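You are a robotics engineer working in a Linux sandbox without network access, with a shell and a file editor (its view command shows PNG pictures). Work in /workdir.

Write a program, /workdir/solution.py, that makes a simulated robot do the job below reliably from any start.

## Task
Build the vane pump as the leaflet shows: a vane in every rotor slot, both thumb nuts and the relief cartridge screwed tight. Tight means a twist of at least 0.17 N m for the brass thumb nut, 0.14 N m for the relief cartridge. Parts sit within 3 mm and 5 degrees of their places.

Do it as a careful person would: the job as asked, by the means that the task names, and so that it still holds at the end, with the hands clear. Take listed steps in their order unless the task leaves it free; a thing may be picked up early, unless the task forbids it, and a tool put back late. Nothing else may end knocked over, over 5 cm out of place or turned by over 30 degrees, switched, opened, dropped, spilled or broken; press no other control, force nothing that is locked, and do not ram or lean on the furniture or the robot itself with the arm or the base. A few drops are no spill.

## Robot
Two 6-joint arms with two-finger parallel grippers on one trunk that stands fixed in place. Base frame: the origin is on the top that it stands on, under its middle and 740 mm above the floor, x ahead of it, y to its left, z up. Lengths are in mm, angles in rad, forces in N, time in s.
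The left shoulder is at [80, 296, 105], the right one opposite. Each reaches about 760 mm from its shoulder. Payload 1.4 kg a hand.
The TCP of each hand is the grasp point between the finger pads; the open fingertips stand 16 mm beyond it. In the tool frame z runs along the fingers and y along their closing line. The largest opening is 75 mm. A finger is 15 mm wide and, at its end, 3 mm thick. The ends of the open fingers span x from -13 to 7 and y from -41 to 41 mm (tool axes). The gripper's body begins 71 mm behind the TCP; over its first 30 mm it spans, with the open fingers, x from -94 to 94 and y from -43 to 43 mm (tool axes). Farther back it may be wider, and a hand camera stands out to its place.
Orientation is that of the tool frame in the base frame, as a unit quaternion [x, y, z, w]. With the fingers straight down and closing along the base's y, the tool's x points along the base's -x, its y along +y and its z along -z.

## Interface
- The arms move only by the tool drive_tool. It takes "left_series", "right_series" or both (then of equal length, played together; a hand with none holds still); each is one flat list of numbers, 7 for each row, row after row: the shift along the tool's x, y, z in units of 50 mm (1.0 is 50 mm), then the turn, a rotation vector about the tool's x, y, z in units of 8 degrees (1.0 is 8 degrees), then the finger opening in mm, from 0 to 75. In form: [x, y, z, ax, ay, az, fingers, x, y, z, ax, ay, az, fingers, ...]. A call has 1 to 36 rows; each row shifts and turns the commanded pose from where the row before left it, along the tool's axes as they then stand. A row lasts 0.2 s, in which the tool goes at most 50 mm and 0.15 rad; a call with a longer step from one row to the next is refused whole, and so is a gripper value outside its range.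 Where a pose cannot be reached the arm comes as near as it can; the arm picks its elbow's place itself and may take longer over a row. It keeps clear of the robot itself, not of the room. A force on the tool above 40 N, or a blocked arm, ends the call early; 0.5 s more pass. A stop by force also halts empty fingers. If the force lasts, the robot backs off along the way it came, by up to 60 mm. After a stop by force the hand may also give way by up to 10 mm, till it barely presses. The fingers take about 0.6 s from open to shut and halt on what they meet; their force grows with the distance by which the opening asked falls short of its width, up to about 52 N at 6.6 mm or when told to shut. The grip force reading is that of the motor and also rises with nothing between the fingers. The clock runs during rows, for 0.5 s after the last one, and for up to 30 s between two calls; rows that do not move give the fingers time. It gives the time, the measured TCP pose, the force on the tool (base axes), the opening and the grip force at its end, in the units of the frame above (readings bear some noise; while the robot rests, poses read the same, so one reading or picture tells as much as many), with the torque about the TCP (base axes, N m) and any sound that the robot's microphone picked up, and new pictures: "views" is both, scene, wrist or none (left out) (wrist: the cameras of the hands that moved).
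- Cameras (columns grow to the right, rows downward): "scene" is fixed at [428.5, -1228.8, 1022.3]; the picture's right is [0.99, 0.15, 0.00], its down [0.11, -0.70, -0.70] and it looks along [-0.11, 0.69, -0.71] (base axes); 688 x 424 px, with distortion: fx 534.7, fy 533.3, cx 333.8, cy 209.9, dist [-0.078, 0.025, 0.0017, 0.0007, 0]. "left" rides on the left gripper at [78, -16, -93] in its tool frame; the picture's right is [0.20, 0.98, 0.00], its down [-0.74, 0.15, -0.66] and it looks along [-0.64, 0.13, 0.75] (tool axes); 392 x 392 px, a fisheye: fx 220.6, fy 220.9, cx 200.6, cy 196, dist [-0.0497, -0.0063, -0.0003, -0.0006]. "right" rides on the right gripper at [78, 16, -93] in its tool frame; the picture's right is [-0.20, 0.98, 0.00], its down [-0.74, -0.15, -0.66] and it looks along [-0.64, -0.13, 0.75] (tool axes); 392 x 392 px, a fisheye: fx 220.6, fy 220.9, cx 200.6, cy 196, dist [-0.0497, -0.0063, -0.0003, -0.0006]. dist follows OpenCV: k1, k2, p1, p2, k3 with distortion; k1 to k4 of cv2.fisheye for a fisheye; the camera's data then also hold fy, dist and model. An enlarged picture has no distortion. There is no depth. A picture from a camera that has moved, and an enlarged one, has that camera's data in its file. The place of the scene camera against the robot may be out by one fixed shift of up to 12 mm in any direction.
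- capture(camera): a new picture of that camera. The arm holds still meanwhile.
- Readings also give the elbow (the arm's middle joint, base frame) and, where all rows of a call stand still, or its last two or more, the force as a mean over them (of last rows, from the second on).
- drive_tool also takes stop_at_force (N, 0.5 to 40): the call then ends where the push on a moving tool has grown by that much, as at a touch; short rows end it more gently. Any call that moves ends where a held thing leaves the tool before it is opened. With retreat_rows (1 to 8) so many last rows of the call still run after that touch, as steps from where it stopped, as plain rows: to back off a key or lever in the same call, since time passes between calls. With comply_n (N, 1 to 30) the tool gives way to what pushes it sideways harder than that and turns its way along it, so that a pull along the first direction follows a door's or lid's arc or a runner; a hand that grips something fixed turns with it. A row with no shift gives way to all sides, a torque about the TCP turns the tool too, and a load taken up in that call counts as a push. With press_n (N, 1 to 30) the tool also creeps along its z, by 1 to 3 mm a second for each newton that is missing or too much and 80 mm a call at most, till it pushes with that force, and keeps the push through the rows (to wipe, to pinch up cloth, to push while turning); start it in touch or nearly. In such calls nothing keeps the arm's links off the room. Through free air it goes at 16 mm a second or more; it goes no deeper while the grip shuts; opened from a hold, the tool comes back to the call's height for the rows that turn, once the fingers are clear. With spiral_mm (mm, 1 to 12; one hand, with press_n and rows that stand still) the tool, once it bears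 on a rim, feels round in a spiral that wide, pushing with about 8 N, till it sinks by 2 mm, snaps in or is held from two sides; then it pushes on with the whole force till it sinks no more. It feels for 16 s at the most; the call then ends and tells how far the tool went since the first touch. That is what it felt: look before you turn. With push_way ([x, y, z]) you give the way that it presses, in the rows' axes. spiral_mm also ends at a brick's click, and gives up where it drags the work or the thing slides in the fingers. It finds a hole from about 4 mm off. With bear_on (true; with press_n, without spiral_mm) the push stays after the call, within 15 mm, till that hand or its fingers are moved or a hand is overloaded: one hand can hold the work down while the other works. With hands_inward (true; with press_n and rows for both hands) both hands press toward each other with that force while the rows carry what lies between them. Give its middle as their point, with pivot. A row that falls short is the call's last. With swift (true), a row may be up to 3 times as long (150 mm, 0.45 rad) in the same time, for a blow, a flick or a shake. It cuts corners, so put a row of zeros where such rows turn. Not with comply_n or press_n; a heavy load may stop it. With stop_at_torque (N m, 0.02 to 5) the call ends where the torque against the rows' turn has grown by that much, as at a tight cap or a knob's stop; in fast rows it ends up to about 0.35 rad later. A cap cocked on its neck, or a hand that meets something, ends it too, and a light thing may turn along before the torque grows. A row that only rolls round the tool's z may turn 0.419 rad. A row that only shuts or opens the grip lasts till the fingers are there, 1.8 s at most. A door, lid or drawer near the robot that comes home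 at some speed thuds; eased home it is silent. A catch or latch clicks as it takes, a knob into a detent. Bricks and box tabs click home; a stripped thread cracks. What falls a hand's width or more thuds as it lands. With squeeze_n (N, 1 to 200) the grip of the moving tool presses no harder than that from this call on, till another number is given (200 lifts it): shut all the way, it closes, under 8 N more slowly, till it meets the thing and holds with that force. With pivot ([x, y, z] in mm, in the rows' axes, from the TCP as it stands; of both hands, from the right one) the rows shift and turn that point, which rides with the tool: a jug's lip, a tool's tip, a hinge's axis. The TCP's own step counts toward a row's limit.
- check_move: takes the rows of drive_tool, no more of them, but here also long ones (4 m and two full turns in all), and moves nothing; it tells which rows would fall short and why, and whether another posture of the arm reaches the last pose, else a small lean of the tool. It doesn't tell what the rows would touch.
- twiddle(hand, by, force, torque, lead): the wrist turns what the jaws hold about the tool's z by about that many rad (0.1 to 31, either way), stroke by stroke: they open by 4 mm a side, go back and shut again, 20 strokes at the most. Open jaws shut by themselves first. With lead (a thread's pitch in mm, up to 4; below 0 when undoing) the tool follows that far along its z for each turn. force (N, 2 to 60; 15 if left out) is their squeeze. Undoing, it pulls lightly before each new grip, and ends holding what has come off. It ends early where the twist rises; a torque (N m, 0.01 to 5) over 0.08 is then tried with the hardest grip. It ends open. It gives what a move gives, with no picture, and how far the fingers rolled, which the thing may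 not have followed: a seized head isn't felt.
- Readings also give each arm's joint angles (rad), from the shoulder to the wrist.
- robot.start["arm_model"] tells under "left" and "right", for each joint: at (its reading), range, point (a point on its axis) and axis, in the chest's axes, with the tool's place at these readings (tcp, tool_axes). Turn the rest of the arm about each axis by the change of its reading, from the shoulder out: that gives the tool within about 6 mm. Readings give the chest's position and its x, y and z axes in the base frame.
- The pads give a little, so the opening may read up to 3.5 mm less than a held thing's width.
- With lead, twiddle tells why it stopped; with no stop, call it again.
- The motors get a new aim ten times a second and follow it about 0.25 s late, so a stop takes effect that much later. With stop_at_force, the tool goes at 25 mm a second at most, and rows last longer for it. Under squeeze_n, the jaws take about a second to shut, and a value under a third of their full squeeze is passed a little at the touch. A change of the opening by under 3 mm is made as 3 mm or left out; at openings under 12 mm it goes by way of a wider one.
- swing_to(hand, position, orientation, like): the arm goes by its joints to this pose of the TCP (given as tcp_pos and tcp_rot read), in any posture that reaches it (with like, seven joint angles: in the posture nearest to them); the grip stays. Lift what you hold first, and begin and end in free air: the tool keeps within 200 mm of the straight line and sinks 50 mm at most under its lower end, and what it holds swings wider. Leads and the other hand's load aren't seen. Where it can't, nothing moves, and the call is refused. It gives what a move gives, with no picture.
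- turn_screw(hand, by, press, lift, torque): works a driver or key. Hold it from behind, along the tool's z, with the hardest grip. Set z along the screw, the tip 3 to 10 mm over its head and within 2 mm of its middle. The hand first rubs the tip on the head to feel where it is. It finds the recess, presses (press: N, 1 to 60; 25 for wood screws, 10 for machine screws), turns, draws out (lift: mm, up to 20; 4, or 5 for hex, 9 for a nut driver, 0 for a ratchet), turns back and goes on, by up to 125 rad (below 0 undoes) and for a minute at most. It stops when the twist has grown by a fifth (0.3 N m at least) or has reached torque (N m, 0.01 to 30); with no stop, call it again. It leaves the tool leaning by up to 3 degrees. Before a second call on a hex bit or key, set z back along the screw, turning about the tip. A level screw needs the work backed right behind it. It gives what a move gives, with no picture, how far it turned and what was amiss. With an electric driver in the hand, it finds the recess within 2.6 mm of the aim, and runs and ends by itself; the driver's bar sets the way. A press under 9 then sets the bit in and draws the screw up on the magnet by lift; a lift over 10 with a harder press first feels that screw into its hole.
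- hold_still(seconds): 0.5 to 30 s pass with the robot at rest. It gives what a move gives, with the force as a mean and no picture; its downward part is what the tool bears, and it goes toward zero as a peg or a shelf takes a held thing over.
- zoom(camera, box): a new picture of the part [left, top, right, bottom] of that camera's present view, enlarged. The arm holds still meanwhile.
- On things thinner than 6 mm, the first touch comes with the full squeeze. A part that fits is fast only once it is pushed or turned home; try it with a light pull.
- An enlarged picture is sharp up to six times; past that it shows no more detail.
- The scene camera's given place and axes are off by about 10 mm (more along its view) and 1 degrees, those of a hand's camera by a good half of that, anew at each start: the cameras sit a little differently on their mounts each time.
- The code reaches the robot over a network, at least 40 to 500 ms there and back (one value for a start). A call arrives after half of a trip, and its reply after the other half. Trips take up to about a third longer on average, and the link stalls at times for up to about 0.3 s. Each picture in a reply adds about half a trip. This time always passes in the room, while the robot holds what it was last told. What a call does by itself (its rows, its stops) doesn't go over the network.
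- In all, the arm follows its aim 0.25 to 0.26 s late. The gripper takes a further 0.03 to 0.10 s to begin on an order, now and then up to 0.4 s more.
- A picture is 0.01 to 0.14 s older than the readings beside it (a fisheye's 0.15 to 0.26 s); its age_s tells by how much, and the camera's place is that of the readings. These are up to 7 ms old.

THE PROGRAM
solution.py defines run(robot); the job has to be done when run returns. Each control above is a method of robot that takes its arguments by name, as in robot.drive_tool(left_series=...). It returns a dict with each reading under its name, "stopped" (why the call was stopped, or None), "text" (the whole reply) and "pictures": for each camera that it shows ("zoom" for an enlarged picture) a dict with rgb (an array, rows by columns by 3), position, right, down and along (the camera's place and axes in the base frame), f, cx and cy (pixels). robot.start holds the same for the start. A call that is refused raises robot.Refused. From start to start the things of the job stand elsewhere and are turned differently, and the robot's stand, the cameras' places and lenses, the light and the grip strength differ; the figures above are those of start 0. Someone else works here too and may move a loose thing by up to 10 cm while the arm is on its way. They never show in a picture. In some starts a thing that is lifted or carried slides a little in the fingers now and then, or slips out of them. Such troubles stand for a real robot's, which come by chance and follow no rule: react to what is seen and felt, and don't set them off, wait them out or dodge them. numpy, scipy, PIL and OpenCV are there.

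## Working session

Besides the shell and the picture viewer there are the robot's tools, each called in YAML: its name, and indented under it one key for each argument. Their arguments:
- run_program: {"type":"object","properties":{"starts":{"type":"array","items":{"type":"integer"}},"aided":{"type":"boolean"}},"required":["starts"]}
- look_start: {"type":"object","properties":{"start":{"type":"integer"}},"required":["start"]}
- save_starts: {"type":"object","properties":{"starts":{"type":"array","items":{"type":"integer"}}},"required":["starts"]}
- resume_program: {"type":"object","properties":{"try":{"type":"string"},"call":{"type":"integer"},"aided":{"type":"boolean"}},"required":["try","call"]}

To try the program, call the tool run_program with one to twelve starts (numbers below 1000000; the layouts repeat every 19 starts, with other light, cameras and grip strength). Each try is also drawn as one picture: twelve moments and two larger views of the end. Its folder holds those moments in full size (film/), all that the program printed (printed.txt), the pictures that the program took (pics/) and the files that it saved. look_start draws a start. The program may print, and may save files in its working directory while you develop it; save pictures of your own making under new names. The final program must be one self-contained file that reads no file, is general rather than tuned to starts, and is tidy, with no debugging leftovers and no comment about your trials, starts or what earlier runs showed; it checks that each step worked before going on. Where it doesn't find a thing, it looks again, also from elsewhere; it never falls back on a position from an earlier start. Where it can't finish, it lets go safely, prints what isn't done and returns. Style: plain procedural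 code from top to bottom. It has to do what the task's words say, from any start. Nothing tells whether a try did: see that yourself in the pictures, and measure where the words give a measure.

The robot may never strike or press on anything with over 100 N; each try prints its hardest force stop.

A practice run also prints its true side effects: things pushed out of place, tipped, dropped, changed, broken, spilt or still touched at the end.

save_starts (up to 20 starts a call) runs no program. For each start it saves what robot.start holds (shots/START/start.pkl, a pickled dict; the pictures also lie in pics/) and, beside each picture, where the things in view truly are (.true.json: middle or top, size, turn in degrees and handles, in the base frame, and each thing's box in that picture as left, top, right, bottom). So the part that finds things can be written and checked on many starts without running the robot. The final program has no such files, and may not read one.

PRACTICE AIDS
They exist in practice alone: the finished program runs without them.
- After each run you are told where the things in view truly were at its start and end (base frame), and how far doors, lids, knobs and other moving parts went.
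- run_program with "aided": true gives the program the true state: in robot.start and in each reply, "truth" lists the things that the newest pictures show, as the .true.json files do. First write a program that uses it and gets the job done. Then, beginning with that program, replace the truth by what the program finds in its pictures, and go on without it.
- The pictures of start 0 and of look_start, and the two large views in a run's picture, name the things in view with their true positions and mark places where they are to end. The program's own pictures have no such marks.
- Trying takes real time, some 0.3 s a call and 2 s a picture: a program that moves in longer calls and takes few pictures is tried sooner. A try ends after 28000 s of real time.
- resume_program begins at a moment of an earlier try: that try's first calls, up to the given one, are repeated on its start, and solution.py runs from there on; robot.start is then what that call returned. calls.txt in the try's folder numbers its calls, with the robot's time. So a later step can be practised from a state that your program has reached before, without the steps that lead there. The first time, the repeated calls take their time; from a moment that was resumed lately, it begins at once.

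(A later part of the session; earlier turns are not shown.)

```bash
cd /workdir; cat src/a_geo.py src/b_shapes.py
```

```text
import os

os.environ.setdefault('OPENBLAS_NUM_THREADS', '1')

from itertools import islice, product
from math import cos, sin

import cv2
import numpy as np
from numpy.linalg import inv, norm
from scipy.optimize import linear_sum_assignment
from scipy.spatial import ConvexHull, cKDTree
from scipy.spatial.transform import Rotation

cv2.setNumThreads(1)
PI = np.pi
DEG = PI / 180
UP = np.array([0., 0., 1.])


class Record:
    """A few named values."""

    def __init__(self, **values):
        vars(self).update(values)


class Trouble(Exception):
    """A step did not work."""


# ---------------------------------------------------------------- poses

def pose(p=(0, 0, 0), turn=(0, 0, 0)):
    """A 4 x 4 pose from a place and a rotation vector."""
    T = np.eye(4)
    T[:3, :3] = cv2.Rodrigues(np.array(turn, float))[0]
    T[:3, 3] = p
    return T


def shift(x=0., y=0., z=0.):
    return np.array([[1, 0, 0, x], [0, 1, 0, y], [0, 0, 1, z], [0, 0, 0, 1.]])


def rot_x(a):
    return np.array([[1, 0, 0, 0], [0, cos(a), -sin(a), 0], [0, sin(a), cos(a), 0], [0, 0, 0, 1.]])


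def rot_y(a):
    return np.array([[cos(a), 0, sin(a), 0], [0, 1, 0, 0], [-sin(a), 0, cos(a), 0], [0, 0, 0, 1.]])


def rot_z(a):
    return np.array([[cos(a), -sin(a), 0, 0], [sin(a), cos(a), 0, 0], [0, 0, 1, 0], [0, 0, 0, 1.]])


def twist(T):
    """The six numbers (place, rotation vector) that pose() makes T from."""
    R = T[:3, :3]
    w = np.array([R[2, 1] - R[1, 2], R[0, 2] - R[2, 0], R[1, 0] - R[0, 1]]) / 2
    s, c = norm(w), (np.trace(R) - 1) / 2
    if c < 0 and s < 1e-3:
        return np.r_[T[:3, 3], cv2.Rodrigues(R)[0].ravel()]
    return np.r_[T[:3, 3], w * (np.arctan2(s, c) / s if s > 1e-12 else 1)]


def moved(T, points):
    return np.asarray(points, float) @ T[:3, :3].T + T[:3, 3]


def yaw_of(T):
    return np.arctan2(T[1, 0] - T[0, 1], T[0, 0] + T[1, 1])


def tilt_of(T):
    return np.arccos(np.clip(T[2, 2], -1, 1))


def wrap(a, period=2 * PI):
    return (a + period / 2) % period - period / 2


def unit(v):
    return v / (norm(v, axis=-1, keepdims=True) + 1e-12)


def blend(A, B, s):
    """The pose at the share s of the straight way from A to B."""
    d = twist(inv(A) @ B) * s
    return A @ pose(d[:3], d[3:])


# ---------------------------------------------------------------- shapes
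# A shape is a list of convex solids and a table of short pieces of its edges. A row of the table
# holds the piece's middle, the way to its end, the normals of the two faces that meet there, a flag
# for a crease (other edges show only where they are the outline), and how deep in a hole it lies.

def edge_rows(a, b, n1, n2, crease, step, sunk=0.):
    n = max(1, int(round(norm(b - a) / step)))
    points = a + (b - a) * ((np.arange(n) + 0.5) / n)[:, None]
    return np.c_[points, np.tile(np.r_[(b - a) / (2 * n), n1, n2, crease, sunk], (n, 1))]


def solid(*levels, step=2.):
    """The convex solid round some (outline, height) levels."""
    points = np.vstack([np.c_[outline, np.full(len(outline), z)] for outline, z in levels])
    hull = ConvexHull(points)
    planes, rows = hull.equations, []
    for i, k in product(range(len(planes)), range(3)):
        j = hull.neighbors[i, k]
        flat = planes[i, :3] @ planes[j, :3]
        if j > i and flat < 0.9999:
            a, b = points[np.delete(hull.simplices[i], k)]
            rows.append(edge_rows(a, b, planes[i, :3], planes[j, :3], flat < 0.8, step))
    planes = planes[np.unique(planes.round(3) + 0., axis=0, return_index=True)[1]]
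    return Record(solids=[(planes, points[hull.vertices])], edges=np.vstack(rows))


def mark(outline, z, normal=UP, step=2.):
    """A closed line on a face: a hole's rim or a print."""
    points = np.c_[outline, np.full(len(outline), z)]
    rows = [edge_rows(a, b, normal, normal, 1, step) for a, b in zip(points, np.roll(points, 1, 0))]
    return Record(solids=[], edges=np.vstack(rows))


def hole(rim, foot, z, depth, step=2.):
    """A hole in the level z whose bevel runs from the outline rim down to the outline foot."""
    points, rows = np.c_[foot, np.full(len(foot), z - depth)], []
    for a, b in zip(points, np.roll(points, -1, 0)):
        normal = unit(unit(np.cross(UP, b - a)) + 0.8 * UP)
        rows.append(edge_rows(a, b, normal, normal, 1, step, depth))
    return joined(mark(rim, z, step=step), Record(solids=[], edges=np.vstack(rows)))


def unmarked(shape):
    """The shape as something that only hides what lies behind it."""
    return Record(solids=shape.solids, edges=shape.edges[:0])


def placed(T, shape):
    R, e = T[:3, :3], shape.edges
    edges = np.c_[moved(T, e[:, :3]), e[:, 3:6] @ R.T, e[:, 6:9] @ R.T, e[:, 9:12] @ R.T, e[:, 12:]]
    back = inv(T)
    return Record(solids=[(planes @ back, moved(T, corners)) for planes, corners in shape.solids], edges=edges)


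def joined(*shapes):
    return Record(solids=[s for shape in shapes for s in shape.solids],
                  edges=np.vstack([np.zeros((0, 14))] + [shape.edges for shape in shapes]))


def corners_of(shape):
    return np.vstack([corners for _, corners in shape.solids])


def circle(r, n=24, x=0., y=0., phase=0.):
    a = phase + np.arange(n) * 2 * PI / n
    return np.c_[x + r * np.cos(a), y + r * np.sin(a)]


def rectangle(length, width, x=0., y=0.):
    return np.array([[1, 1], [-1, 1], [-1, -1], [1, -1]]) * [length / 2, width / 2] + [x, y]


def bevelled(outline, z0, z1, bevel, step=2.):
    """A prism with bevelled top and bottom edges; outline(inset) gives its outline."""
    return solid((outline(bevel), z0), (outline(0), z0 + bevel), (outline(0), z1 - bevel), (outline(bevel), z1),
                 step=step)


def capped(outline, z0, z1, bevel, step=2.):
    """A prism with a bevelled top edge."""
    return solid((outline(0), z0), (outline(0), z1 - bevel), (outline(bevel), z1), step=step)


def prism(outline, z0, z1, step=2.):
    return solid((outline, z0), (outline, z1), step=step)


def knurled(tips, valleys, teeth, z0, z1, bevel, step=2.):
    """A toothed wheel with bevelled ends; its solid is the core inside the teeth."""
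    star = circle(1, 2 * teeth)
    radii = np.tile([tips, valleys], teeth)[:, None]
    rings = np.array([np.c_[star * (radii - inset), np.full(len(star), z)]
                      for inset, z in ((bevel, z0), (0, z0 + bevel), (0, z1 - bevel), (bevel, z1))])
    ahead = np.roll(rings, -1, 1)
    sides = unit(np.cross(ahead[:-1] - rings[:-1], rings[1:] - rings[:-1]))
    faces = [np.tile(-UP, (len(star), 1)), *sides, np.tile(UP, (len(star), 1))]
    rows = [edge_rows(rings[k, i], ahead[k, i], faces[k][i], faces[k + 1][i], 1, step)
            for k, i in product(range(4), range(len(star)))]
    rows += [edge_rows(rings[1, i], rings[2, i], sides[1, i - 1], sides[1, i], 1, step) for i in range(0, len(star), 2)]
    core = bevelled(lambda i: circle(valleys - 0.03 - i, teeth, phase=PI / teeth), z0, z1, bevel)
    return Record(solids=core.solids, edges=np.vstack(rows))


def band(radius, z):
    """A line round a shaft."""
    points = np.c_[circle(radius + 0.05), np.full(24, z)]
    rows = [edge_rows(a, b, *[unit((a + b) * [1, 1, 0])] * 2, 1, 9) for a, b in zip(points, np.roll(points, 1, 0))]
    return Record(solids=[], edges=np.vstack(rows))


def hidden(eye, points, solids, slack=0.3):
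    """Which points are hidden from the eye by one of the solids."""
    span = norm(eye - points, axis=1)
    way = (eye - points) / span[:, None]
    out = np.zeros(len(points), bool)
    for planes, corners in solids:
        middle = corners.mean(0)
        radius = norm(corners - middle, axis=1).max()
        along = ((middle - points) * way).sum(1)
        near = np.flatnonzero(~out & (along > -radius)
                              & (((middle - points) ** 2).sum(1) - along ** 2 < radius ** 2))
        if len(near):
            rate = way[near] @ planes[:, :3].T
            t = -(points[near] @ planes[:, :3].T + planes[:, 3] + 0.02) / np.where(abs(rate) < 1e-9, 1e-9, rate)
            enter = np.where(rate < -1e-9, t, 0).max(1).clip(0)
            leave = np.minimum(np.where(rate >= -1e-9, t, np.inf).min(1), span[near])
            out[near] = leave - enter > slack
    return out


# ---------------------------------------------------------------- the things of the job
# The pump's frame lies on the table under the shaft, with x toward the relief port. A loose part's
# frame is in the middle of its underside as it is fitted, with x along its long side.

STUD_X, PORT_X = 40., 92.1
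BODY_TOP, PORT_FOOT, PORT_TOP, SHAFT_TOP, STUD_TOP = 44., 18.8, 33.5, 74.2, 95.6
PLATE_TOP = BODY_TOP + 8
RING_TOP = PLATE_TOP + 24
COVER_TOP = RING_TOP + 12
POCKETS = list(product((-60, -20, 20, 60), (-20, 20)))
IN_SLOT = [rot_z(k * PI / 4) @ shift(15.5) for k in range(8)]
IN_POCKET = [shift(x, y, 4) @ rot_z(PI / 2) for x, y in POCKETS]


def lozenge(grow):
    """The outline that body, plate, ring and cover share, grown by so much."""
    a = np.array([13.5, 41, 66]) * DEG
    r = np.array([10.6, 10.7, 10.9]) + grow
    quarter = np.r_[np.c_[STUD_X + r * np.cos(a), r * np.sin(a)], circle(30 + grow, 32, phase=PI / 32)[5:8]]
    return np.vstack([quarter * signs for signs in product((1, -1), repeat=2)])


def stud_holes(z):
    return joined(*[hole(circle(4.47, 16, x), circle(3.48, 16, x), z, 1) for x in (-STUD_X, STUD_X)])


def pump_shape():
    base = 8.05
    bits = [bevelled(lambda i: rectangle(200.2 - 2 * i, 100.2 - 2 * i, 25), 0, 8, 1.7, 3),
            capped(lambda i: lozenge(4.2 - i), base, BODY_TOP, 1.5),
            capped(lambda i: circle(6.85 - i), BODY_TOP + 0.05, 51.5, 0.6),
            capped(lambda i: rectangle(9.05 - 2 * i, 9.05 - 2 * i), BODY_TOP, SHAFT_TOP, 1.24),
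            capped(lambda i: rectangle(36.2 - 2 * i, 28 - 2 * i, 58), base, 29.8, 3),
            prism(rectangle(34, 36, PORT_X), base, PORT_TOP),
            hole(circle(7.68, 24, PORT_X), circle(6.55, 24, PORT_X), PORT_TOP, 1.15),
            mark(rectangle(70.1, 14.05, 62.15, -38.1), base)]
    for side in (-1, 1):
        bits.append(capped(lambda i: circle(3 - i, 16, side * STUD_X), BODY_TOP + 0.05, STUD_TOP, 1))
        bits += [prism(circle(4.5, 6, 25 + end * 88.3, side * 39.2), base, 10.1) for end in (-1, 1)]
        plug = joined(prism(circle(12.1, 6, phase=PI / 6), 28, 42.25), capped(lambda i: circle(8.95 - i), 42.3, 49.15, 0.9))
        bits.append(placed(pose((0, 0, 24.85), (-side * PI / 2, 0, 0)), plug))
    return joined(*bits)


def plate_shape():
    bits = [bevelled(lambda i: lozenge(-i), 0, 8, 0.45), stud_holes(8),
            hole(circle(8.8, 16, phase=PI / 16), circle(7.8, 16, phase=PI / 16), 8, 1)]
    for k in range(4):
        a = (45 + 90 * k + np.linspace(-24, 24, 5)) * DEG
        arc = np.c_[np.cos(a), np.sin(a)]
        bits.append(mark(np.r_[15.47 * arc, 19.5 * arc[::-1]], 8))
    return joined(*bits)


def ring_shape():
    bore = circle(1, 36)
    return joined(capped(lambda i: lozenge(-i), 0, 24, 0.5), stud_holes(24),
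                  hole(bore * [26.5, 23.1], bore * [25.5, 22.1], 24, 1))


def cover_shape():
    sleeves = [mark(circle(r / np.cos(PI / 12), 12, x, phase=PI / 12), 12.05)
               for r in (5, 6) for x in (-STUD_X, STUD_X)]
    return joined(prism(lozenge(0), 0, 12), *sleeves)


def rotor_shape():
    def land(inset):
        half, r = 2.29 + inset, 21 - inset
        a = np.linspace(-1, 1, 4) * (PI / 8 - np.arcsin(half / r))
        return np.r_[[[half / sin(PI / 8), 0]], r * np.c_[np.cos(a), np.sin(a)]]

    hub = capped(lambda i: circle((9 - i) / cos(PI / 8), 8, phase=PI / 8), 0, 24, 0.82, 1.5)
    shape = joined(hub, *[placed(rot_z((k + 0.5) * PI / 4), capped(land, 0, 24, 0.82, 1.5)) for k in range(8)])
    shape.edges = shape.edges[shape.edges[:, 2] > 0.5]
    return shape


def vane_shape():
    return bevelled(lambda i: np.r_[rectangle(11 - 2 * i, 3), rectangle(10, 4 - 2 * i)], 0, 24, 0.5, 1.5)


def holder_shape():
    pockets = [hole(rectangle(6.4, 13.6, x, y), rectangle(4.8, 12, x, y), 12, 0.8, 1.5) for x, y in POCKETS]
    return joined(prism(rectangle(160, 70), 0, 12, 4), *pockets)


def block_shape():
    return joined(prism(rectangle(50, 50), 0, 18, 3), mark(circle(7.5), 18))


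def nut_shape():
    return joined(knurled(12.5, 11.84, 24, 2.94, 13, 0.34), bevelled(lambda i: circle(8.72 - i), 0, 2.9, 0.43),
                  hole(circle(3.79, 16), circle(3.35, 16), 13.05, 0.44), placed(rot_x(PI), mark(circle(4.1, 16), 0.05)))


def cartridge_shape():
    return joined(bevelled(lambda i: circle(6 - i), 0, 19, 1.23), band(5.95, 5.52), band(5.95, 6.53),
                  unmarked(prism(circle(10), 16, 24)), knurled(13, 12.27, 20, 23.94, 41.94, 0.5))


def leaflet_shape():
    """The frame is in the middle of the sheet's lower edge, with x to the reader's right."""
    prints = [mark(rectangle(137, 68, 100.5, 46), 0.05, step=10), mark(rectangle(400, 88, 0, 227), 0.05, step=14)]
    sheet = joined(prism(rectangle(420, 302, 0, 151), -2, 0, 10), *prints)
    return joined(placed(rot_x(60.8 * DEG), sheet), prism(rectangle(420, 200, 0, 101), 0, 2, 10))


# Cuts through a finger: z, x of the front, y of the pad, y of the outer face, x of the back.
FINGER = np.array([(16, 5.3, 0, 2.2, -5.7), (14.44, 5.1, 0, 3.12, -7.5), (1.85, 5.05, 0.05, 5.37, -18.8),
                   (-11.47, 5.3, 0.84, 7.6, -30.9), (-40, 5.5, 2.25, 19.36, -53.8), (-64, 5.5, 3, 25, -75)])


def fingers_shape(opening):
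    """Both fingers in the tool frame; only their outlines count as edges."""
    bits = []
    for side, k in product((-1, 1), range(len(FINGER) - 1)):
        bit = solid(*[((np.array([[front, pad], [front, outer], [back, pad + 1], [back, pad]]) + [0, opening / 2])
                       * [1, side], z) for z, front, pad, outer, back in FINGER[k:k + 2]], step=1.5)
        e = bit.edges
        e[:, 12] = 0
        bit.edges = e[((abs(e[:, 5]) > 1e-3) | (e[:, 2] > 15)) & (e[:, 2] > -40)]
        bits.append(bit)
    return joined(*bits)


TILTS = np.array([0, 10, -10, 20, -20, 28, -28, 35, -35, 40, -40, 44, -44]) * DEG


def kind_of(name, shape, period=2 * PI, **more):
    """A kind of thing. It looks the same after a turn by period; blocks are the corners of its bulk."""
    usual = dict(name=name, shape=shape, period=period, blocks=[corners_of(shape)], rest=0., spins=[np.eye(4)],
                 radius=norm(corners_of(shape)[:, :2], axis=1).max(), upright=None, turned=np.eye(4), rolls=False,
                 makeshift=(), tilts=TILTS, tolerance=(0.6, 1.8, 0.02, 0.014), drop=0., proud=3., tight=0.)
    return Record(**{**usual, **more})


def lying(kind, angle, middle, **more):
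    """The same kind of thing, tipped by angle about its y at the height middle."""
    turned = rot_y(angle) @ shift(0, 0, -middle)
    shape, rolls = placed(turned, kind.shape), angle < PI
    usual = {name: vars(kind)[name] for name in ('weight', 'width', 'tolerance', 'entry', 'drop')}
    return kind_of(kind.name, shape, 2 * PI if rolls else kind.period, upright=kind, turned=turned, rolls=rolls,
                   rest=-shape.edges[:, 2].min(), spins=[turned @ spin @ inv(turned) for spin in kind.spins],
                   turns=(0, PI), **{**usual, **more})


PUMP = kind_of('pump body', pump_shape())
PUMP.blocks = [corners for _, corners in PUMP.shape.solids if corners[:, 2].max() > 11 or np.ptp(corners[:, 0]) > 50]
LEAFLET = kind_of('leaflet', leaflet_shape())
HOLDER = kind_of('vane holder', holder_shape(), PI)
HOLDER.blocks = [corners_of(joined(HOLDER.shape, prism(rectangle(124, 51), 12, 28)))]
BLOCK = kind_of('cartridge holder', block_shape(), PI / 2)

# A part weighs weight (N). It is gripped with the fingertips at the height tip of its frame, closing
# along its y turned by one of turns, where it is width wide; makeshift are further grips (place along
# x, turn, width) that only serve to bring it nearer. spins are turns that shift its teeth. It begins to
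# go on at the height entry over its seat, lined up within tolerance (sideways, in height, in tilt and
# in turn). It is let go at the height drop, and then stands no more than proud over its seat. If it has
# a thread, it is tight at the twist tight (N m).
FLANKS = np.array([0, 11.25, -11.25, 22.5, -22.5, 180, 191.25, 168.75, 202.5, 157.5]) * DEG
OFF_MIDDLE = [(rot_z(turn * DEG) @ shift(x), 60) for x in (-14, 14) for turn in (0, 28, -28, 180, 208, 152)]
ASKEW = ([(rot_z(turn * DEG), 31) for turn in (22, -22, 202, 158)]
         + [(shift(-12) @ rot_z(turn * DEG), 44) for turn in (75, 90, 105, -75, -90, -105)])
PLATE = kind_of('port plate', plate_shape(), PI, weight=2.4, tip=2., turns=FLANKS, width=60, makeshift=OFF_MIDDLE,
                entry=STUD_TOP - BODY_TOP)
ROTOR = kind_of('rotor', rotor_shape(), PI / 4, weight=1.8, tip=8., turns=(np.arange(8) + 0.5) * PI / 4, width=42,
                entry=SHAFT_TOP - PLATE_TOP)
RING = kind_of('cam ring', ring_shape(), PI, weight=3.7, tip=7., turns=FLANKS, width=60, makeshift=OFF_MIDDLE,
               entry=STUD_TOP - PLATE_TOP)
VANE = kind_of('vane', vane_shape(), PI, weight=0., tip=15., turns=(0, PI), width=4, entry=24., drop=14., proud=5.,
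               makeshift=[(rot_z(a), 11) for a in (-PI / 2, PI / 2)], tilts=TILTS[:7], tolerance=(0.55, 1.8, 0.02, 0.03))
COVER = kind_of('cover', cover_shape(), PI, weight=0.6, tip=3., turns=FLANKS, width=60, makeshift=OFF_MIDDLE,
                entry=STUD_TOP - RING_TOP)
NUT = kind_of('thumb nut', nut_shape(), PI / 12, weight=0.4, tip=3.5, turns=np.arange(12) * PI / 6, width=25,
              spins=[rot_z(a * DEG) for a in (0, 5, -5)], entry=STUD_TOP - COVER_TOP, drop=7., proud=10.,
              tight=0.17, tilts=(0,), tolerance=(0.6, 1.8, 0.02, 0.1))
CARTRIDGE = kind_of('relief cartridge', cartridge_shape(), PI / 10, weight=0.8, tip=28., turns=np.arange(10) * PI / 5,
                    width=26, spins=[rot_z(a * DEG) for a in (0, 6, -6)], entry=PORT_TOP - PORT_FOOT, drop=6.,
                    proud=8.5, tight=0.14, tolerance=(0.7, 1.8, 0.02, 0.1))
LYING_CARTRIDGE = lying(CARTRIDGE, PI / 2, 33, tip=-7., makeshift=ASKEW)

# A thing that has fallen may lie in further ways. From those in UPSET it can't be fitted.
UPSET = [lying(NUT, PI / 2, 6.5, tip=-7., drop=0., makeshift=[(rot_z(a), 13) for a in (-PI / 2, PI / 2)]),
         lying(NUT, PI, 13, tip=1.5, drop=0., makeshift=[(rot_z(a), 25) for a in NUT.turns]),
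         lying(CARTRIDGE, PI, 42, tip=3., drop=0., makeshift=[(rot_z(a), 26) for a in CARTRIDGE.turns])]
FALLEN = UPSET + [lying(CARTRIDGE, 73.3 * DEG, 33, tip=-7., makeshift=ASKEW)]
```

```bash
cd /workdir; cat src/c_vision.py src/d_arm.py
```

```text
# ---------------------------------------------------------------- fitting shapes to pictures
# A view is an enlarged picture (which has no distortion) with the pose of its camera.

def make_view(picture, camera):
    rgb = np.asarray(picture['rgb'])[..., :3]
    return Record(rgb=rgb, T=camera, f=picture['f'], centre=np.array([picture['cx'], picture['cy']]), edges=None)


def slopes(rgb):
    """How steeply the colour changes at each pixel, and in which direction."""
    smooth = cv2.GaussianBlur(np.asarray(rgb, np.float32), (0, 0), 0.7)
    gx, gy = (cv2.Scharr(smooth, cv2.CV_32F, dx, 1 - dx, scale=1 / 32) for dx in (1, 0))
    xx, xy, yy = (gx * gx).sum(2), (gx * gy).sum(2), (gy * gy).sum(2)
    return np.sqrt(np.hypot(xx - yy, 2 * xy)), 0.5 * np.arctan2(2 * xy, xx - yy)


def project(view, points):
    d = (points - view.T[:3, 3]) @ view.T[:3, :3]
    return view.centre + view.f * d[..., :2] / np.maximum(d[..., 2:], 1e-3)


def in_picture(view, uv, margin=2):
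    return ((uv > margin) & (uv < np.array(view.rgb.shape[1::-1]) - 1 - margin)).all(-1)


def sample(image, uv):
    """The image's values at a list or a grid of places."""
    uv = np.asarray(uv, np.float32)
    if uv.ndim == 2:
        grid = np.resize(uv, (len(uv) // 1000 + 1, 1000, 2))
        return sample(image, grid).reshape(-1, *image.shape[2:])[:len(uv)]
    return cv2.remap(image, uv[..., 0], uv[..., 1], cv2.INTER_LINEAR, borderMode=cv2.BORDER_REPLICATE)


def seen_edges(eye, shape, T, screens=()):
    """The rows of the shape's edge table that show to the eye when the shape is at T."""
    back = inv(T)
    e = shape.edges
    to_eye = unit(moved(back, eye) - e[:, :3])
    a, b = (to_eye * e[:, 6:9]).sum(1), (to_eye * e[:, 9:12]).sum(1)
    e = e[(a * b < 0) | ((e[:, 12] > 0) & (a > 0.08) & (b > 0.08))]
    e = e[~hidden(moved(back, eye), e[:, :3] + 3 * e[:, 13:] * unit(moved(back, eye) - e[:, :3]), shape.solids)]
    return e[~hidden(eye, moved(T, e[:, :3]), [s for screen in screens for s in screen.solids])]


def picture_edges(view):
    """The edge points of the picture, with their normals and how clear each is (0 to 1)."""
    if view.edges is None:
        size, angle = slopes(view.rgb)
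        grain = max(2., 3 * np.percentile(size[::3, ::3], 35))
        j, i = np.nonzero((size > grain) & (size > 0.3 * cv2.dilate(size, np.ones((5, 5)))))
        uv, normals = np.c_[i, j].astype(float), np.c_[np.cos(angle[j, i]), np.sin(angle[j, i])]
        left, right = (sample(size, (uv + s * normals)) for s in (-1, 1))
        mid = size[j, i]
        peak = (mid > left) & (mid >= right) & in_picture(view, uv)
        uv += normals * (0.5 * (left - right) / np.minimum(left + right - 2 * mid, -1e-6))[:, None]
        clear = (mid[peak] - 0.8 * grain) / (mid[peak] + 0.8 * grain)
        view.edges = Record(uv=uv[peak], normals=normals[peak], clear=clear, tree=cKDTree(uv[peak]))
    return view.edges


def pair_edges(view, rows, T, reach):
    """Pairs the edge rows of a shape at T with the picture's edge points within reach pixels."""
    points = moved(T, rows[:, :3])
    uv = project(view, points)
    along = project(view, points + rows[:, 3:6] @ T[:3, :3].T) - uv
    half = norm(along, axis=1)
    across = unit(along[:, ::-1] * [1, -1])
    edges = picture_edges(view)
    lists = edges.tree.query_ball_point(uv, np.hypot(half, reach))
    i = np.repeat(np.arange(len(uv)), [len(near) for near in lists])
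    j = np.concatenate([[], *lists]).astype(int)
    d = edges.uv[j] - uv[i]
    agree = (edges.normals[j] * across[i]).sum(1) ** 2
    keep = (abs((d * along[i]).sum(1)) <= half[i] ** 2) & (agree > 0.8)
    i, j, d, agree = i[keep], j[keep], d[keep], agree[keep]
    to_camera = inv(view.T) @ T
    c = moved(to_camera, rows[:, :3])
    pull = np.c_[across, -(across * c[:, :2]).sum(1) / c[:, 2]] * view.f / c[:, 2:] @ to_camera[:3, :3]
    return Record(J=np.c_[pull, np.cross(rows[:, :3], pull)], length=2 * half, row=i, point=j,
                  offset=(d * across[i]).sum(1), clear=edges.clear[j] * np.minimum(1, 8 * (agree - 0.8)))


def pair_weights(pairs, moves, width):
    """How much each pair counts once the rows have moved across themselves by so many pixels."""
    near = np.exp(-0.5 * ((pairs.offset - moves[pairs.row]) / width) ** 2)
    weights = pairs.clear * near / (np.bincount(pairs.point, near)[pairs.point] + 0.15)
    claimed = np.bincount(pairs.row, weights, len(moves))
    return weights / np.maximum(claimed / (pairs.length + 0.5), 1)[pairs.row]


def fit(sights, T, spread, widths=(5, 3, 2, 1.3, 0.9, 0.7), anchor=None):
    """Moves a thing from T till its edges lie on those of the pictures.

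    A sight is a view, the thing's shape in it, and the shapes that may hide it there.
    spread is how far (mm and rad, in the shape's axes) it may plausibly be from the anchor, or
    from T. The result holds the pose and its covariance, the length in pixels of the edges that
    should show, and the share of them that was found.
    """
    anchor = T if anchor is None else anchor
    prior = np.diag(1 / np.asarray(spread, float) ** 2)
    result = Record(T=T, score=0., length=0., cov=inv(prior))
    for width in widths:
        paired = []
        for view, shape, screens in sights:
            rows = seen_edges(view.T[:3, 3], shape, T, screens)
            rows = rows[in_picture(view, project(view, moved(T, rows[:, :3])))]
            if len(rows):
                paired.append(pair_edges(view, rows, T, 3 * width + 1))
        if not paired:
            return result
        length = sum(pairs.length.sum() for pairs in paired)
        noise = width ** 2 * max(5., length / 150)
        away, step = twist(inv(anchor) @ T), np.zeros(6)
        for _ in range(6):
            info, push = prior, -prior @ away
            for pairs in paired:
                weights = pair_weights(pairs, pairs.J @ step, width) / noise
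                info = info + (pairs.J.T * np.bincount(pairs.row, weights, len(pairs.J))) @ pairs.J
                push = push + pairs.J.T @ np.bincount(pairs.row, weights * pairs.offset, len(pairs.J))
            step = np.linalg.solve(info, push)
        T = T @ pose(step[:3], step[3:])
        found = sum(pair_weights(pairs, pairs.J @ step, 0.6).sum() for pairs in paired)
        result = Record(T=T, score=found / length, length=length, cov=inv(info))
    return result


def top_view(view, centre, half, z, grain):
    """The picture as seen from above on the level z, and which of its pixels are real."""
    ticks = np.arange(-int(half / grain), int(half / grain) + 1) * grain
    x, y = np.meshgrid(centre[0] + ticks, centre[1] + ticks)
    uv = project(view, np.dstack([x, y, np.full_like(x, z)]))
    shrink = grain * view.f / norm(view.T[:3, 3] - [*centre[:2], z])
    rgb = cv2.GaussianBlur(view.rgb, (0, 0), 0.35 * shrink) if shrink > 1.5 else view.rgb
    return sample(rgb, uv.clip(-9, 2000)), in_picture(view, uv)


def direction_maps(rgb, real):
    """For each of 12 directions, how clearly an edge of that direction runs near each pixel."""
    size, angle = slopes(rgb)
    ridge = size > 0.75 * cv2.dilate(size, np.ones((3, 3)))
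    clear = np.maximum(size - 1.5, 0) * ridge * real
    clear = clear / (clear + 6)
    maps = []
    for k in range(12):
        m = (clear * np.cos(angle - k * PI / 12) ** 12).astype(np.float32)
        m = cv2.GaussianBlur(cv2.dilate(m, np.ones((2, 2)), anchor=(k % 2, k % 2)), (0, 0), 0.9)
        maps.append(m - 0.5 * cv2.blur(m, (15, 15)))
    return maps


def search(view, shape, T, radius, turns, grain, screens=(), keep=3):
    """The best poses for the shape within radius of T, level with it and turned by one of turns."""
    eye = view.T[:3, 3]
    corners = moved(T, corners_of(shape))
    z = corners[:, 2].mean()
    layouts = []
    for turn in turns:
        U = pose(T[:3, 3], (0, 0, turn)) @ shift(*-T[:3, 3]) @ T
        rows = seen_edges(eye, shape, U, screens)
        rows = rows[::len(rows) // 250 + 1]
        ends = [moved(U, rows[:, :3] + s * rows[:, 3:6]) - eye for s in (0, 0.1)]
        a, b = (eye[:2] + e[:, :2] * (z - eye[2]) / np.minimum(e[:, 2:], -1) for e in ends)
        directions = np.round(np.arctan2((a - b)[:, 0], (b - a)[:, 1]) / (PI / 12)).astype(int) % 12
        layouts.append((U, np.round((a - T[:2, 3]) / grain).astype(int).clip(-300, 300), directions))
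    r = int(radius / grain) + 1
    n = r + max(abs(cells).max(initial=0) for _, cells, _ in layouts) + 1
    maps = direction_maps(*top_view(view, T[:2, 3], (n + 0.5) * grain, z, grain))
    scores = np.zeros((len(layouts), 2 * r + 1, 2 * r + 1), np.float32)
    for score, (_, cells, directions) in zip(scores, layouts):
        for (i, j), k in zip(cells + n - r, directions):
            score += maps[k][j:j + 2 * r + 1, i:i + 2 * r + 1]
        score /= max(len(cells), 1)
    best = []
    for _ in range(keep):
        k, j, i = np.unravel_index(scores.argmax(), scores.shape)
        best.append((scores[k, j, i], shift((i - r) * grain, (j - r) * grain) @ layouts[k][0]))
        scores[max(k - 2, 0):k + 3, max(j - 4, 0):j + 5, max(i - 4, 0):i + 5] = -1
    return best


# ---------------------------------------------------------------- the arms
# Joints, from the shoulder out: swing, shoulder, elbow, wrist pitch, wrist yaw, roll.

LOWEST = np.array([-2.5, -1.5, 0.32, -1.5, -1.5, -2.02])
HIGHEST = np.array([2.5, 2.0, 3.0, 1.505, 1.5, 2.02])
AXES = (2, 1, 1, 1, 0, 2)
UPPER_ARM, FOREARM, WRIST, HAND = 264., (245., 60.), 74., np.array([44., 0., 166.3])
FRICTION = np.array([5.5, 15.5, 12.5, 8.5, 9.5, 10.5]) / 1000  # how far a joint trails its command
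BACKLASH = np.array([2.7, 1., 0.1, 1.1, 2., 2.2]) / 1000
STIFFNESS = np.array([80., 80., 80., 10., 10., 10.]) * 1000  # N mm / rad
HOME = np.array([0, 0.42, 1.28, 1.43, 0, 0])  # the posture in which the tool's place reads true
DOWN = rot_y(PI)

world = Record()


def other_arm(arm):
    return world.arms[arm is world.arms[0]]


def arms_by_nearness(point):
    return sorted(world.arms, key=lambda arm: norm(arm.base - point))


def link_poses(arm, q):
    """The frames of the six joints, and last that of the tool."""
    frames = [shift(*arm.base) @ rot_z(q[0])]
    frames.append(frames[-1] @ shift(20) @ rot_y(q[1]))
    frames.append(frames[-1] @ shift(0, 0, UPPER_ARM) @ rot_y(q[2] - PI / 2))
    frames.append(frames[-1] @ shift(FOREARM[0], 0, FOREARM[1]) @ rot_y(q[3] - PI / 2))
    frames.append(frames[-1] @ shift(0, 0, -WRIST) @ rot_x(q[4]))
    frames.append(frames[-1] @ rot_z(q[5]))
    return frames + [frames[-1] @ DOWN @ shift(*HAND)]


def tool_pose(arm, q):
    return link_poses(arm, q)[-1]


def joints_for(arm, T):
    """The joint angles that put the tool at T; not numbers where the arm is too short."""
    w = T[:3, 3] - T[:3, :3] @ HAND - arm.base
    swing = np.arctan2(w[1], w[0])
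    M = rot_z(-swing) @ T @ DOWN
    pitch = np.arctan2(M[0, 2], M[2, 2])
    out, up = np.hypot(w[0], w[1]) - 20 + WRIST * sin(pitch), w[2] + WRIST * cos(pitch)
    fore = np.hypot(*FOREARM)
    bend = (out ** 2 + up ** 2 - UPPER_ARM ** 2 - fore ** 2) / (2 * UPPER_ARM * fore)
    if abs(bend) > 1:
        return np.full(6, np.nan)
    bend = np.arccos(bend)
    shoulder = np.arctan2(out, up) - np.arctan2(fore * sin(bend), UPPER_ARM + fore * cos(bend))
    elbow = bend + np.arctan2(FOREARM[1], FOREARM[0])
    return np.array([swing, shoulder, elbow, pitch + PI - shoulder - elbow,
                     -np.arcsin(np.clip(M[1, 2], -1, 1)), np.arctan2(M[1, 0], M[1, 1])])


def joint_torques(frames, point, force, first=0):
    """What a force at a point of the arm, beyond joint number first, does to the joints up to it."""
    levers = np.array([point - F[:3, 3] for F in frames[:6]])
    axes = np.array([F[:3, k] for F, k in zip(frames, AXES)])
    return (np.cross(levers, force) * axes).sum(1) * (np.arange(6) <= first)


def joint_errors(arm, q, belief=None):
    """How far the true joint angles lie from those read: six offsets, and sag under the arm's weight."""
    errors = (world.belief if belief is None else belief)[arm.slots]
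    frames = link_poses(arm, q)
    weights = [(1, (frames[1] + frames[2])[:3, 3] / 2, 12), (2, (frames[2] + frames[3])[:3, 3] / 2, 10),
               (4, frames[4][:3, 3], 9), (5, moved(frames[6], (-30, 0, -100)), 9)]
    load = sum(joint_torques(frames, point, -weight * UP, joint) for joint, point, weight in weights) / 1000
    return errors[:6] + load * [0, errors[6], errors[7], errors[8], errors[8], 0]


def true_joints(arm, belief=None):
    return arm.read - arm.play + joint_errors(arm, arm.read, belief)


def base_for(arm, belief=None):
    """Where the arm has to be thought to stand, for its joint errors to cancel at HOME."""
    return arm.foot + (tool_pose(arm, HOME) - tool_pose(arm, HOME + joint_errors(arm, HOME, belief)))[:3, 3]


def hand_pose(arm, belief=None):
    T = tool_pose(arm, true_joints(arm, belief))
    return T if belief is None else shift(*base_for(arm, belief) - arm.base) @ T


def slack(arm, q):
    """How far the true angles q are from the nearest stop of a joint; below zero beyond it.

    An arm that is thought to stand off its foot meets the stops of its elbow and wrist early when it is stretched.
    """
    if np.isnan(q[0]):
        return -1.
    errors = world.belief[arm.slots]
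    read = q - errors[:6] - np.array([0, 8, 0, 0, 0, 0]) * errors[6] - np.array([0, 0, 5.6, 0, 0, 0]) * errors[7]
    ahead, bend = (arm.base - arm.foot) @ [cos(q[0]), sin(q[0]), 0], max(q[2] - 0.24, 0.01)
    return min((read - LOWEST).min(), (HIGHEST - read).min(), (q - LOWEST).min() + 0.015, (HIGHEST - q).min() + 0.015,
               bend - np.sqrt(abs(ahead) / 120), HIGHEST[3] + 0.015 - q[3] - ahead / (740 * sin(bend / 2)))


def camera_pose(picture):
    axes = np.c_[picture['right'], picture['down'], picture['along']]
    return pose(picture['position'], Rotation.from_matrix(axes).as_rotvec())


def read_joints(arm, reply):
    """The joint angles of a reply, refined by the place of the tool that comes with them."""
    j = reply[arm.name + '_joint angles']
    rough = np.array([-arm.side * j[0], j[1], j[3], j[4], arm.side * (j[5] - PI / 2), arm.side * j[6]])
    T = tool_pose(arm, rough)
    T[:3, 3] += 0.7 * (arm.base - arm.foot + reply[arm.name + '_tcp_pos'] - T[:3, 3])
    fine = joints_for(arm, T)
    return fine if abs(fine - rough).max() < 0.05 else rough


def take_reading(reply):
    world.reply = reply
    for arm in world.arms:
        q = read_joints(arm, reply)
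        arm.play = np.clip(arm.play + q - arm.read, -BACKLASH, BACKLASH)
        arm.read, arm.width = q, reply[arm.name + '_width']
    return reply


def new_arm(name, side, start):
    foot = np.round(start['chest position']) + [60, 300 * side, 0]
    arm = Record(name=name, side=side, foot=foot, base=foot, grip=75., held=None, doubt=25., lessons=[], failures=[],
                 anchored=True, play=np.zeros(6), bias=np.zeros(6), heading=np.zeros(6), friction=FRICTION.copy(),
                 lens=start['pictures'][name], slots=slice(3, 12) if side > 0 else slice(12, 21))
    arm.read = arm.aim = read_joints(arm, start)
    arm.mount = inv(tool_pose(arm, arm.read)) @ camera_pose(arm.lens)
    return arm


def row_between(T, U, opening):
    d = twist(inv(T) @ U)
    return [round(float(x), 7) for x in (*d[:3] / 50, *d[3:] / (8 * DEG), opening)]


def fell_short(reply):
    return 'out of reach' in reply['text']


def send(arm, aims, grip=None, **options):
    """Commands these joint angles one after another, in as many rows as it takes."""
    arm.grip = arm.grip if grip is None else float(np.clip(grip, 0, 75))
    rows, T = [], tool_pose(arm, arm.aim)
    for aim in aims:
        aim = np.clip(aim, LOWEST - 0.025, HIGHEST + 0.025)
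        d = twist(inv(T) @ tool_pose(arm, aim))
        n = int(max(norm(d[:3]) / 42, norm(d[3:]) / 0.13)) + 1
        for k in range(1, n + 1):
            U = tool_pose(arm, arm.aim + (aim - arm.aim) * k / n)
            rows.append(row_between(T, U, arm.grip))
            T = U
        arm.aim = aim
    for k in range(0, len(rows), 36):
        series = {arm.name + '_series': sum(rows[k:k + 36], [])}
        reply = take_reading(world.robot.drive_tool(**series, **options))
        if reply['stopped']:
            anchor(arm)
            raise Trouble('the %s arm was stopped: %s' % (arm.name, reply['stopped']))
        if fell_short(reply):
            note('SHORT', arm.name, arm.read, (arm.aim - arm.read) * 1000, [key + ': ' + str(reply[key]) for key in reply if 'out of reach' in key])
            anchor(arm)
            break
    return reply


def anchor(arm):
    """Sets the command to where the arm is, for the robot changes it where a move is stopped or falls short."""
    arm.aim = arm.read.clip(LOWEST, HIGHEST)
    T = shift(*arm.foot - arm.base) @ tool_pose(arm, arm.aim)
    try:
        world.robot.swing_to(hand=arm.name, position=T[:3, 3].tolist(), like=world.reply[arm.name + '_joint angles'],
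                             orientation=Rotation.from_matrix(T[:3, :3]).as_quat().tolist())
        arm.anchored = True
    except world.robot.Refused as refusal:
        note('ANCHOR', arm.read, refusal)
        arm.anchored = False
    take_reading(world.robot.hold_still(seconds=0.5))
```

```bash
cd /workdir; cat src/e_plan.py
```

```text
# ---------------------------------------------------------------- keeping clear of things
# An arm is taken as a set of balls (x, y, z, radius), and all else as convex solids whose faces
# look along BEARINGS.

BEARINGS = np.vstack([np.c_[circle(cos(a), n), np.full(n, sin(a))]
                      for a, n in ((0, 16), (29.2 * DEG, 8), (60 * DEG, 4), (PI / 2, 1))])
LEVERS = np.array([450, 450, 350, 260, 200, 110])  # how far a rad of each joint moves the hand
MARGIN = 14.
HOVER = 45.
CLUTTER = 30.  # loose things stay below this height
MAST = unmarked(solid((circle(48), 70), (circle(30, x=-60), 700), (circle(30, x=-300), 700), step=99))
FOOT = unmarked(solid((rectangle(76, 204), 3), (circle(42), 60), step=99))


def bounds(points, yaw=0., grow=0.):
    normals = BEARINGS @ rot_z(yaw)[:3, :3].T
    return np.c_[normals, -(points @ normals.T).max(0) - grow]


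def level_bounds(z):
    return np.tile([0, 0, 1, -z], (len(BEARINGS), 1))


def balls_between(a, b, radius, n):
    return np.c_[np.linspace(a, b, n), np.full(n, radius)]


def moved_balls(T, balls):
    return np.c_[moved(T, balls[:, :3]), balls[:, 3]]


def ball_gap(a, b):
    return (norm(a[:, None, :3] - b[:, :3], axis=2) - a[:, 3:] - b[:, 3]).min()


def link_balls(arm, frames):
    """Balls for the base and upper arm (the first seven), the forearm and the wrist."""
    shoulder, elbow, pitch, yaw = (F[:3, 3] + share * (arm.foot - arm.base) for F, share in zip(frames[1:], (1, 0.5, 0, 0)))
    return np.vstack([[*arm.foot[:2], 85, 50], balls_between(shoulder, elbow, 46, 6), balls_between(elbow, pitch, 52, 6),
                      balls_between(pitch, yaw, 45, 2)])


def hand_balls(arm, opening, load=None):
    """Balls for the hand's body (the first 17), the fingers at this opening and the points of a load, in the tool frame."""
    rows = [[x, y, -76, 20] for x in (-74, -53, -32, -11) for y in (-27, 0, 27)]
    rows += [[-48, 0, -112, 40], [-44, 0, -152, 38], [15, 0, -106, 20], [50, 0, -102, 20], [*arm.mount[:3, 3], 24]]
    finger = [[x, y, -55, 8] for x in np.linspace(-88, 0, 9) for y in (7, 19)] + [[-66, 11, -46, 8]]
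    for z in (14.8, 11, 6, 0, -7, -14, -22, -32, -43):
        front, pad, outer, back = (np.interp(-z, -FINGER[:, 0], column) for column in FINGER.T[1:])
        for s in np.linspace(0, 1, int((front - back) / (4.5 + (16 - z) / 8)) + 2):
            r = max(1.2, (outer - pad) / 2 * (1 - 0.3 * s))
            finger.append([front - r / 2 + s * (back - front + r), pad + r, z, r])
    rows += [[x, side * (opening / 2 + y), z, r] for (x, y, z, r), side in product(finger, (-1, 1))]
    return np.vstack([rows] + ([] if load is None else [np.c_[load, np.zeros(len(load))]]))


def bulk_points(kind):
    """Points that fill the bulk of a thing."""
    corners = corners_of(kind.shape)
    ticks = [np.linspace(a, b, int((b - a) / 13) + 2) for a, b in zip(corners.min(0), corners.max(0))]
    points = np.array(list(product(*ticks)))
    points[:, :2] *= kind.radius / norm(points[:, :2], axis=1, keepdims=True).clip(kind.radius)
    return points


def trunk():
    return [MAST] + [placed(shift(*arm.foot[:2]), FOOT) for arm in world.arms]


def room_for(arm, opening=None, but=(), floor=CLUTTER):
    """What the arm has to keep clear of, apart from the things in but."""
    solids = [level_bounds(floor)] + [bounds(corners_of(part)) for part in trunk()]
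    for thing in world.things:
        if thing not in but and thing.in_hand is None:
            solids += [bounds(moved(thing.T, corners), yaw_of(thing.T), thing.doubt) for corners in thing.kind.blocks]
    other = other_arm(arm)
    frames = link_poses(other, true_joints(other))
    load = None if arm.held in (None, *but) else moved(arm.held.in_hand, bulk_points(arm.held.kind))
    return Record(planes=np.vstack(solids).astype(np.float32).T,
                  hand=hand_balls(arm, arm.width if opening is None else opening, load),
                  other=np.r_[link_balls(other, frames), moved_balls(frames[6], hand_balls(other, other.width)[:17]),
                              [[*moved(frames[6], (-15, y, -20)), 42] for y in (-30, 30)]])


def solid_gaps(balls, room):
    balls = balls.astype(np.float32)
    depth = (balls[:, :3] @ room.planes[:3] + room.planes[3]).reshape(len(balls), -1, len(BEARINGS)).max(2)
    return (depth - balls[:, 3:]).min(0)


def gaps(arm, q, room, first=2):
    """How far the arm at q, from its ball number first on, is from each solid of the room, the other arm and itself."""
    frames = link_poses(arm, q)
    links, hand = link_balls(arm, frames), moved_balls(frames[6], room.hand)
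    balls = np.r_[links[first:], hand]
    return np.r_[solid_gaps(balls, room), ball_gap(balls, room.other) - 40, ball_gap(hand, links[:6]) - 5]


def distance(a, b):
    return norm((a - b) * LEVERS)


def failures_near(arm, q):
    return sum(distance(q, bad) < 40 for bad in arm.failures)


def way_is_free(arm, a, b, room, ends):
    """Whether the straight way between joint angles keeps the margin, or gains it near the ends."""
    n = int(distance(a, b) / 14) + 2
    for k in sorted(range(n), key=lambda k: -(k & -k)):
        q = a + (b - a) * k / (n - 1)
        need = np.min([gap - 1.5 + 0.15 * max(distance(q, end) - 45, 0) for end, gap in ends], axis=0).clip(None, MARGIN)
        if (gaps(arm, q, room) < need).any():
            return False
    return True


def bearing_of(arm, point):
    return np.arctan2(point[1] - arm.base[1], point[0] - arm.base[0])


def leant(arm, T, lean):
    """The tool's pose T, leant so that the fingers point away from the arm's base."""
    outward = shift(*T[:3, 3]) @ rot_z(bearing_of(arm, T[:3, 3]))
    return outward @ rot_y(-lean) @ inv(outward) @ T


def leaning(arm, T, otherwise):
    """The joint angles that put the tool at T, leaning it outward where they must."""
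    postures = (joints_for(arm, leant(arm, T, lean)) for lean in np.arange(0, 0.9, 0.05))
    return next((q for q in postures if slack(arm, q) > 0), otherwise)


def raised(arm, q, height):
    return leaning(arm, shift(0, 0, height) @ tool_pose(arm, q), q)


def backed(arm, T, rise=0.):
    """The joint angles for the tool to hover over T."""
    return leaning(arm, shift(0, 0, rise) @ T @ shift(0, 0, -HOVER), joints_for(arm, T))


def permitted(arm, T, opening):
    """Whether the robot, which keeps clear of itself, lets the tool come down to T and move about there."""
    q = joints_for(arm, T)
    low, high = (p - joint_errors(arm, p) for p in (q, raised(arm, q, 60)))
    stops = [arm.aim, np.r_[0, high[1:]], high]
    poses = [tool_pose(arm, p) for a, b in zip(stops, stops[1:]) for p in np.linspace(a, b, 10, endpoint=False)]
    tests = [tool_pose(arm, p + [swing, 0, 0, 0, 0, 0]) for p in (high, (high + low) / 2, low) for swing in (0.035, -0.035)]
    tests += [shift(x, y) @ tool_pose(arm, low) for x, y in circle(10, 6)]
    rows = [row_between(A, B, opening) for A, B in zip(poses + tests, poses[1:] + tests)]
    text = world.robot.check_move(**{arm.name + '_series': sum(rows, [])})['text']
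    short = text.split('(')[0].replace(',', ' ').split()
    return not any(str(len(rows) - k) in short for k in range(len(tests)))


def tucked(swing, roll=0.):
    return np.array([swing, -0.42, 1.82, 1.42, 0, roll])


def route(arm, goal, start=None):
    """Joint angles by way of which the arm gets to the goal, or None."""
    start = true_joints(arm) if start is None else start
    room = room_for(arm)
    ends = [(q, gaps(arm, q, room)) for q in (start, goal)]
    stops = [[q, *(raised(arm, q, h) for h in (25, 55, 100)), tucked(q[0], q[5]), tucked(q[0])] for q in (start, goal)]
    lift = max(tool_pose(arm, q)[2, 3] for q in (start, goal))
    for q, own in zip((start, goal), stops):
        own += [raised(arm, q, lift + h - tool_pose(arm, q)[2, 3]) for h in (0, 25)]
    chance = np.random.default_rng(0)
    known = {}

    def free(a, b):
        key = a.tobytes() + b.tobytes()
        if key not in known:
            known[key] = way_is_free(arm, a, b, room, ends)
        return known[key]

    for _ in range(4):
        ways = [[start, a, b, goal] for a, b in product(*stops)]
        for way in sorted(ways, key=lambda way: sum(map(distance, way, way[1:]))):
            if free(*way[:2]) and free(*way[2:]) and free(*way[1:3]):
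                return [b for a, b in zip(way, way[1:]) if distance(a, b) > 0.5]
        for own in stops:
            guesses = [own[chance.integers(len(own))] + chance.normal(0, [0.3, 0.3, 0.3, 0.3, 0.15, 0.6]) for _ in range(10)]
            own += [q for q in guesses if slack(arm, q) > 0]
    return None


# ---------------------------------------------------------------- moving
# The joints trail their command by their friction, so the command is put ahead by that much.

def load_droop(arm, q):
    """How far the weight of the held thing pulls the joints from their command."""
    if arm.held is None:
        return 0
    frames = link_poses(arm, q)
    return joint_torques(frames, frames[6][:3, 3], -arm.held.kind.weight * UP, 5) / STIFFNESS


def follow(arm, path, grip=None, **options):
    """Moves through a list of true joint angles, a row for each."""
    aims, last = [], true_joints(arm)
    for q in path:
        arm.heading = np.where(abs(q - last) > 3e-4, np.sign(q - last), arm.heading)
        lead = arm.bias + arm.heading * (arm.friction + BACKLASH)
        aims.append(q - joint_errors(arm, q) - load_droop(arm, q) + lead)
        last = q
    return send(arm, aims, grip, **options)


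def sweep(arm, way, grip):
    """Moves through the joint angles of a way, easing in and out of each leg. Tells whether all went as commanded."""
    path, anchored = [true_joints(arm)], arm.anchored
    for q in way:
        leg = q - path[-1]
        n = int(max(distance(path[-1], q) / 42, abs(leg).max() / 0.12)) + 2
        path += [path[-1] + leg * sin(PI / 2 * (k + 1) / (n + 1)) ** 2 / sin(PI / 2 * n / (n + 1)) ** 2 for k in range(n)]
    if fell_short(follow(arm, path[1:] + path[-1:], grip)):
        return False
    if anchored and abs(arm.read - arm.aim - load_droop(arm, path[-1])).max() < 0.06:
        return True
    anchor(arm)
    return False


def travel(arm, goal, grip=None):
    """Moves through free air to the true joint angles goal, and learns how the joints trail."""
    for _ in range(3):
        start = true_joints(arm)
        way = None if np.isnan(goal[0]) else route(arm, goal)
        if way is None:
            raise Trouble('the %s arm finds no free way' % arm.name)
        if sweep(arm, way, grip):
            last_leg = goal - [start, start, *way][-2]
            short = (goal - true_joints(arm)).clip(-0.012, 0.012) * (abs(last_leg) > 0.04)
            arm.bias = arm.bias + 0.12 * short
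            arm.friction = (arm.friction + 0.06 * short * arm.heading).clip(0.6 * FRICTION, 1.5 * FRICTION)
            return
    arm.failures.append(goal)
    raise Trouble('the %s arm fell short' % arm.name)


def line(arm, T, step=10., grip=None, start=None, **options):
    """Moves the tool straight to T, by so many mm a row."""
    start = hand_pose(arm) if start is None else start
    d = twist(inv(start) @ T)
    n = int(max(norm(d[:3]), 80 * norm(d[3:])) / step) + 1
    path = [joints_for(arm, blend(start, T, k / n)) for k in range(1, n + 1)]
    if np.isnan(path).any():
        raise Trouble('a place is beyond the reach of the %s arm' % arm.name)
    return follow(arm, path + path[-1:], grip, **options)


def nudge(arm, step, boost=0., rows=2):
    """Moves some joints by small true angles and leaves the others slack."""
    heading = np.sign(step)
    arm.heading = np.where(heading, heading, arm.heading)
    lead = heading * (arm.friction * (1 + boost) + BACKLASH) - arm.play * abs(heading)
    rest = arm.read + arm.bias - load_droop(arm, arm.read)
    return send(arm, [rest + lead + step * min(k + 1, rows - 1) / (rows - 1) for k in range(rows)])


JOINT_SETS = [np.flatnonzero(used) for used in product((0, 1), repeat=6) if 0 < sum(used) < 6]


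def settle(arm, goal, point, tolerance, tries=10):
    """Nudges the joints till a point of the tool is where it would be at the true angles goal.

    tolerance is how far it may be off sideways and in height (mm), in tilt and in turn (rad).
    Returns the miss that is left, in tolerances.
    """
    frames = link_poses(arm, goal)
    axes = np.array([F[:3, k] for F, k in zip(frames, AXES)])
    levers = moved(frames[6], point) - [F[:3, 3] for F in frames[:6]]
    J = np.r_[np.cross(axes, levers).T, axes.T] / np.repeat(tolerance, (2, 1, 2, 1))[:, None]
    boost = np.zeros(6)
    for k in range(tries):
        before = true_joints(arm)
        miss = J @ (goal - before)
        if norm(miss) < 1 + (k / tries) ** 2:
            break
        if norm(miss) > 25:
            raise Trouble('the %s hand is far from where it was sent' % arm.name)
        plans = [(joints, np.linalg.lstsq(J[:, joints], miss, rcond=None)[0]) for joints in JOINT_SETS]
        joints, angles = min(plans, key=lambda p: norm(J[:, p[0]] @ p[1] - miss) ** 2 + norm(J[:, p[0]] * 0.0012) ** 2
                             + (p[1] @ p[1]) * 300)
        step = np.zeros(6)
        step[joints] = angles
        nudge(arm, step, boost * (np.sign(step) == arm.heading))
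        boost = np.where((true_joints(arm) - before) * step < 0.3 * step ** 2, boost + 0.2, 0)
    return norm(J @ (goal - true_joints(arm)))


def set_grip(arm, opening, **options):
    return send(arm, [arm.aim], opening, **options)
```

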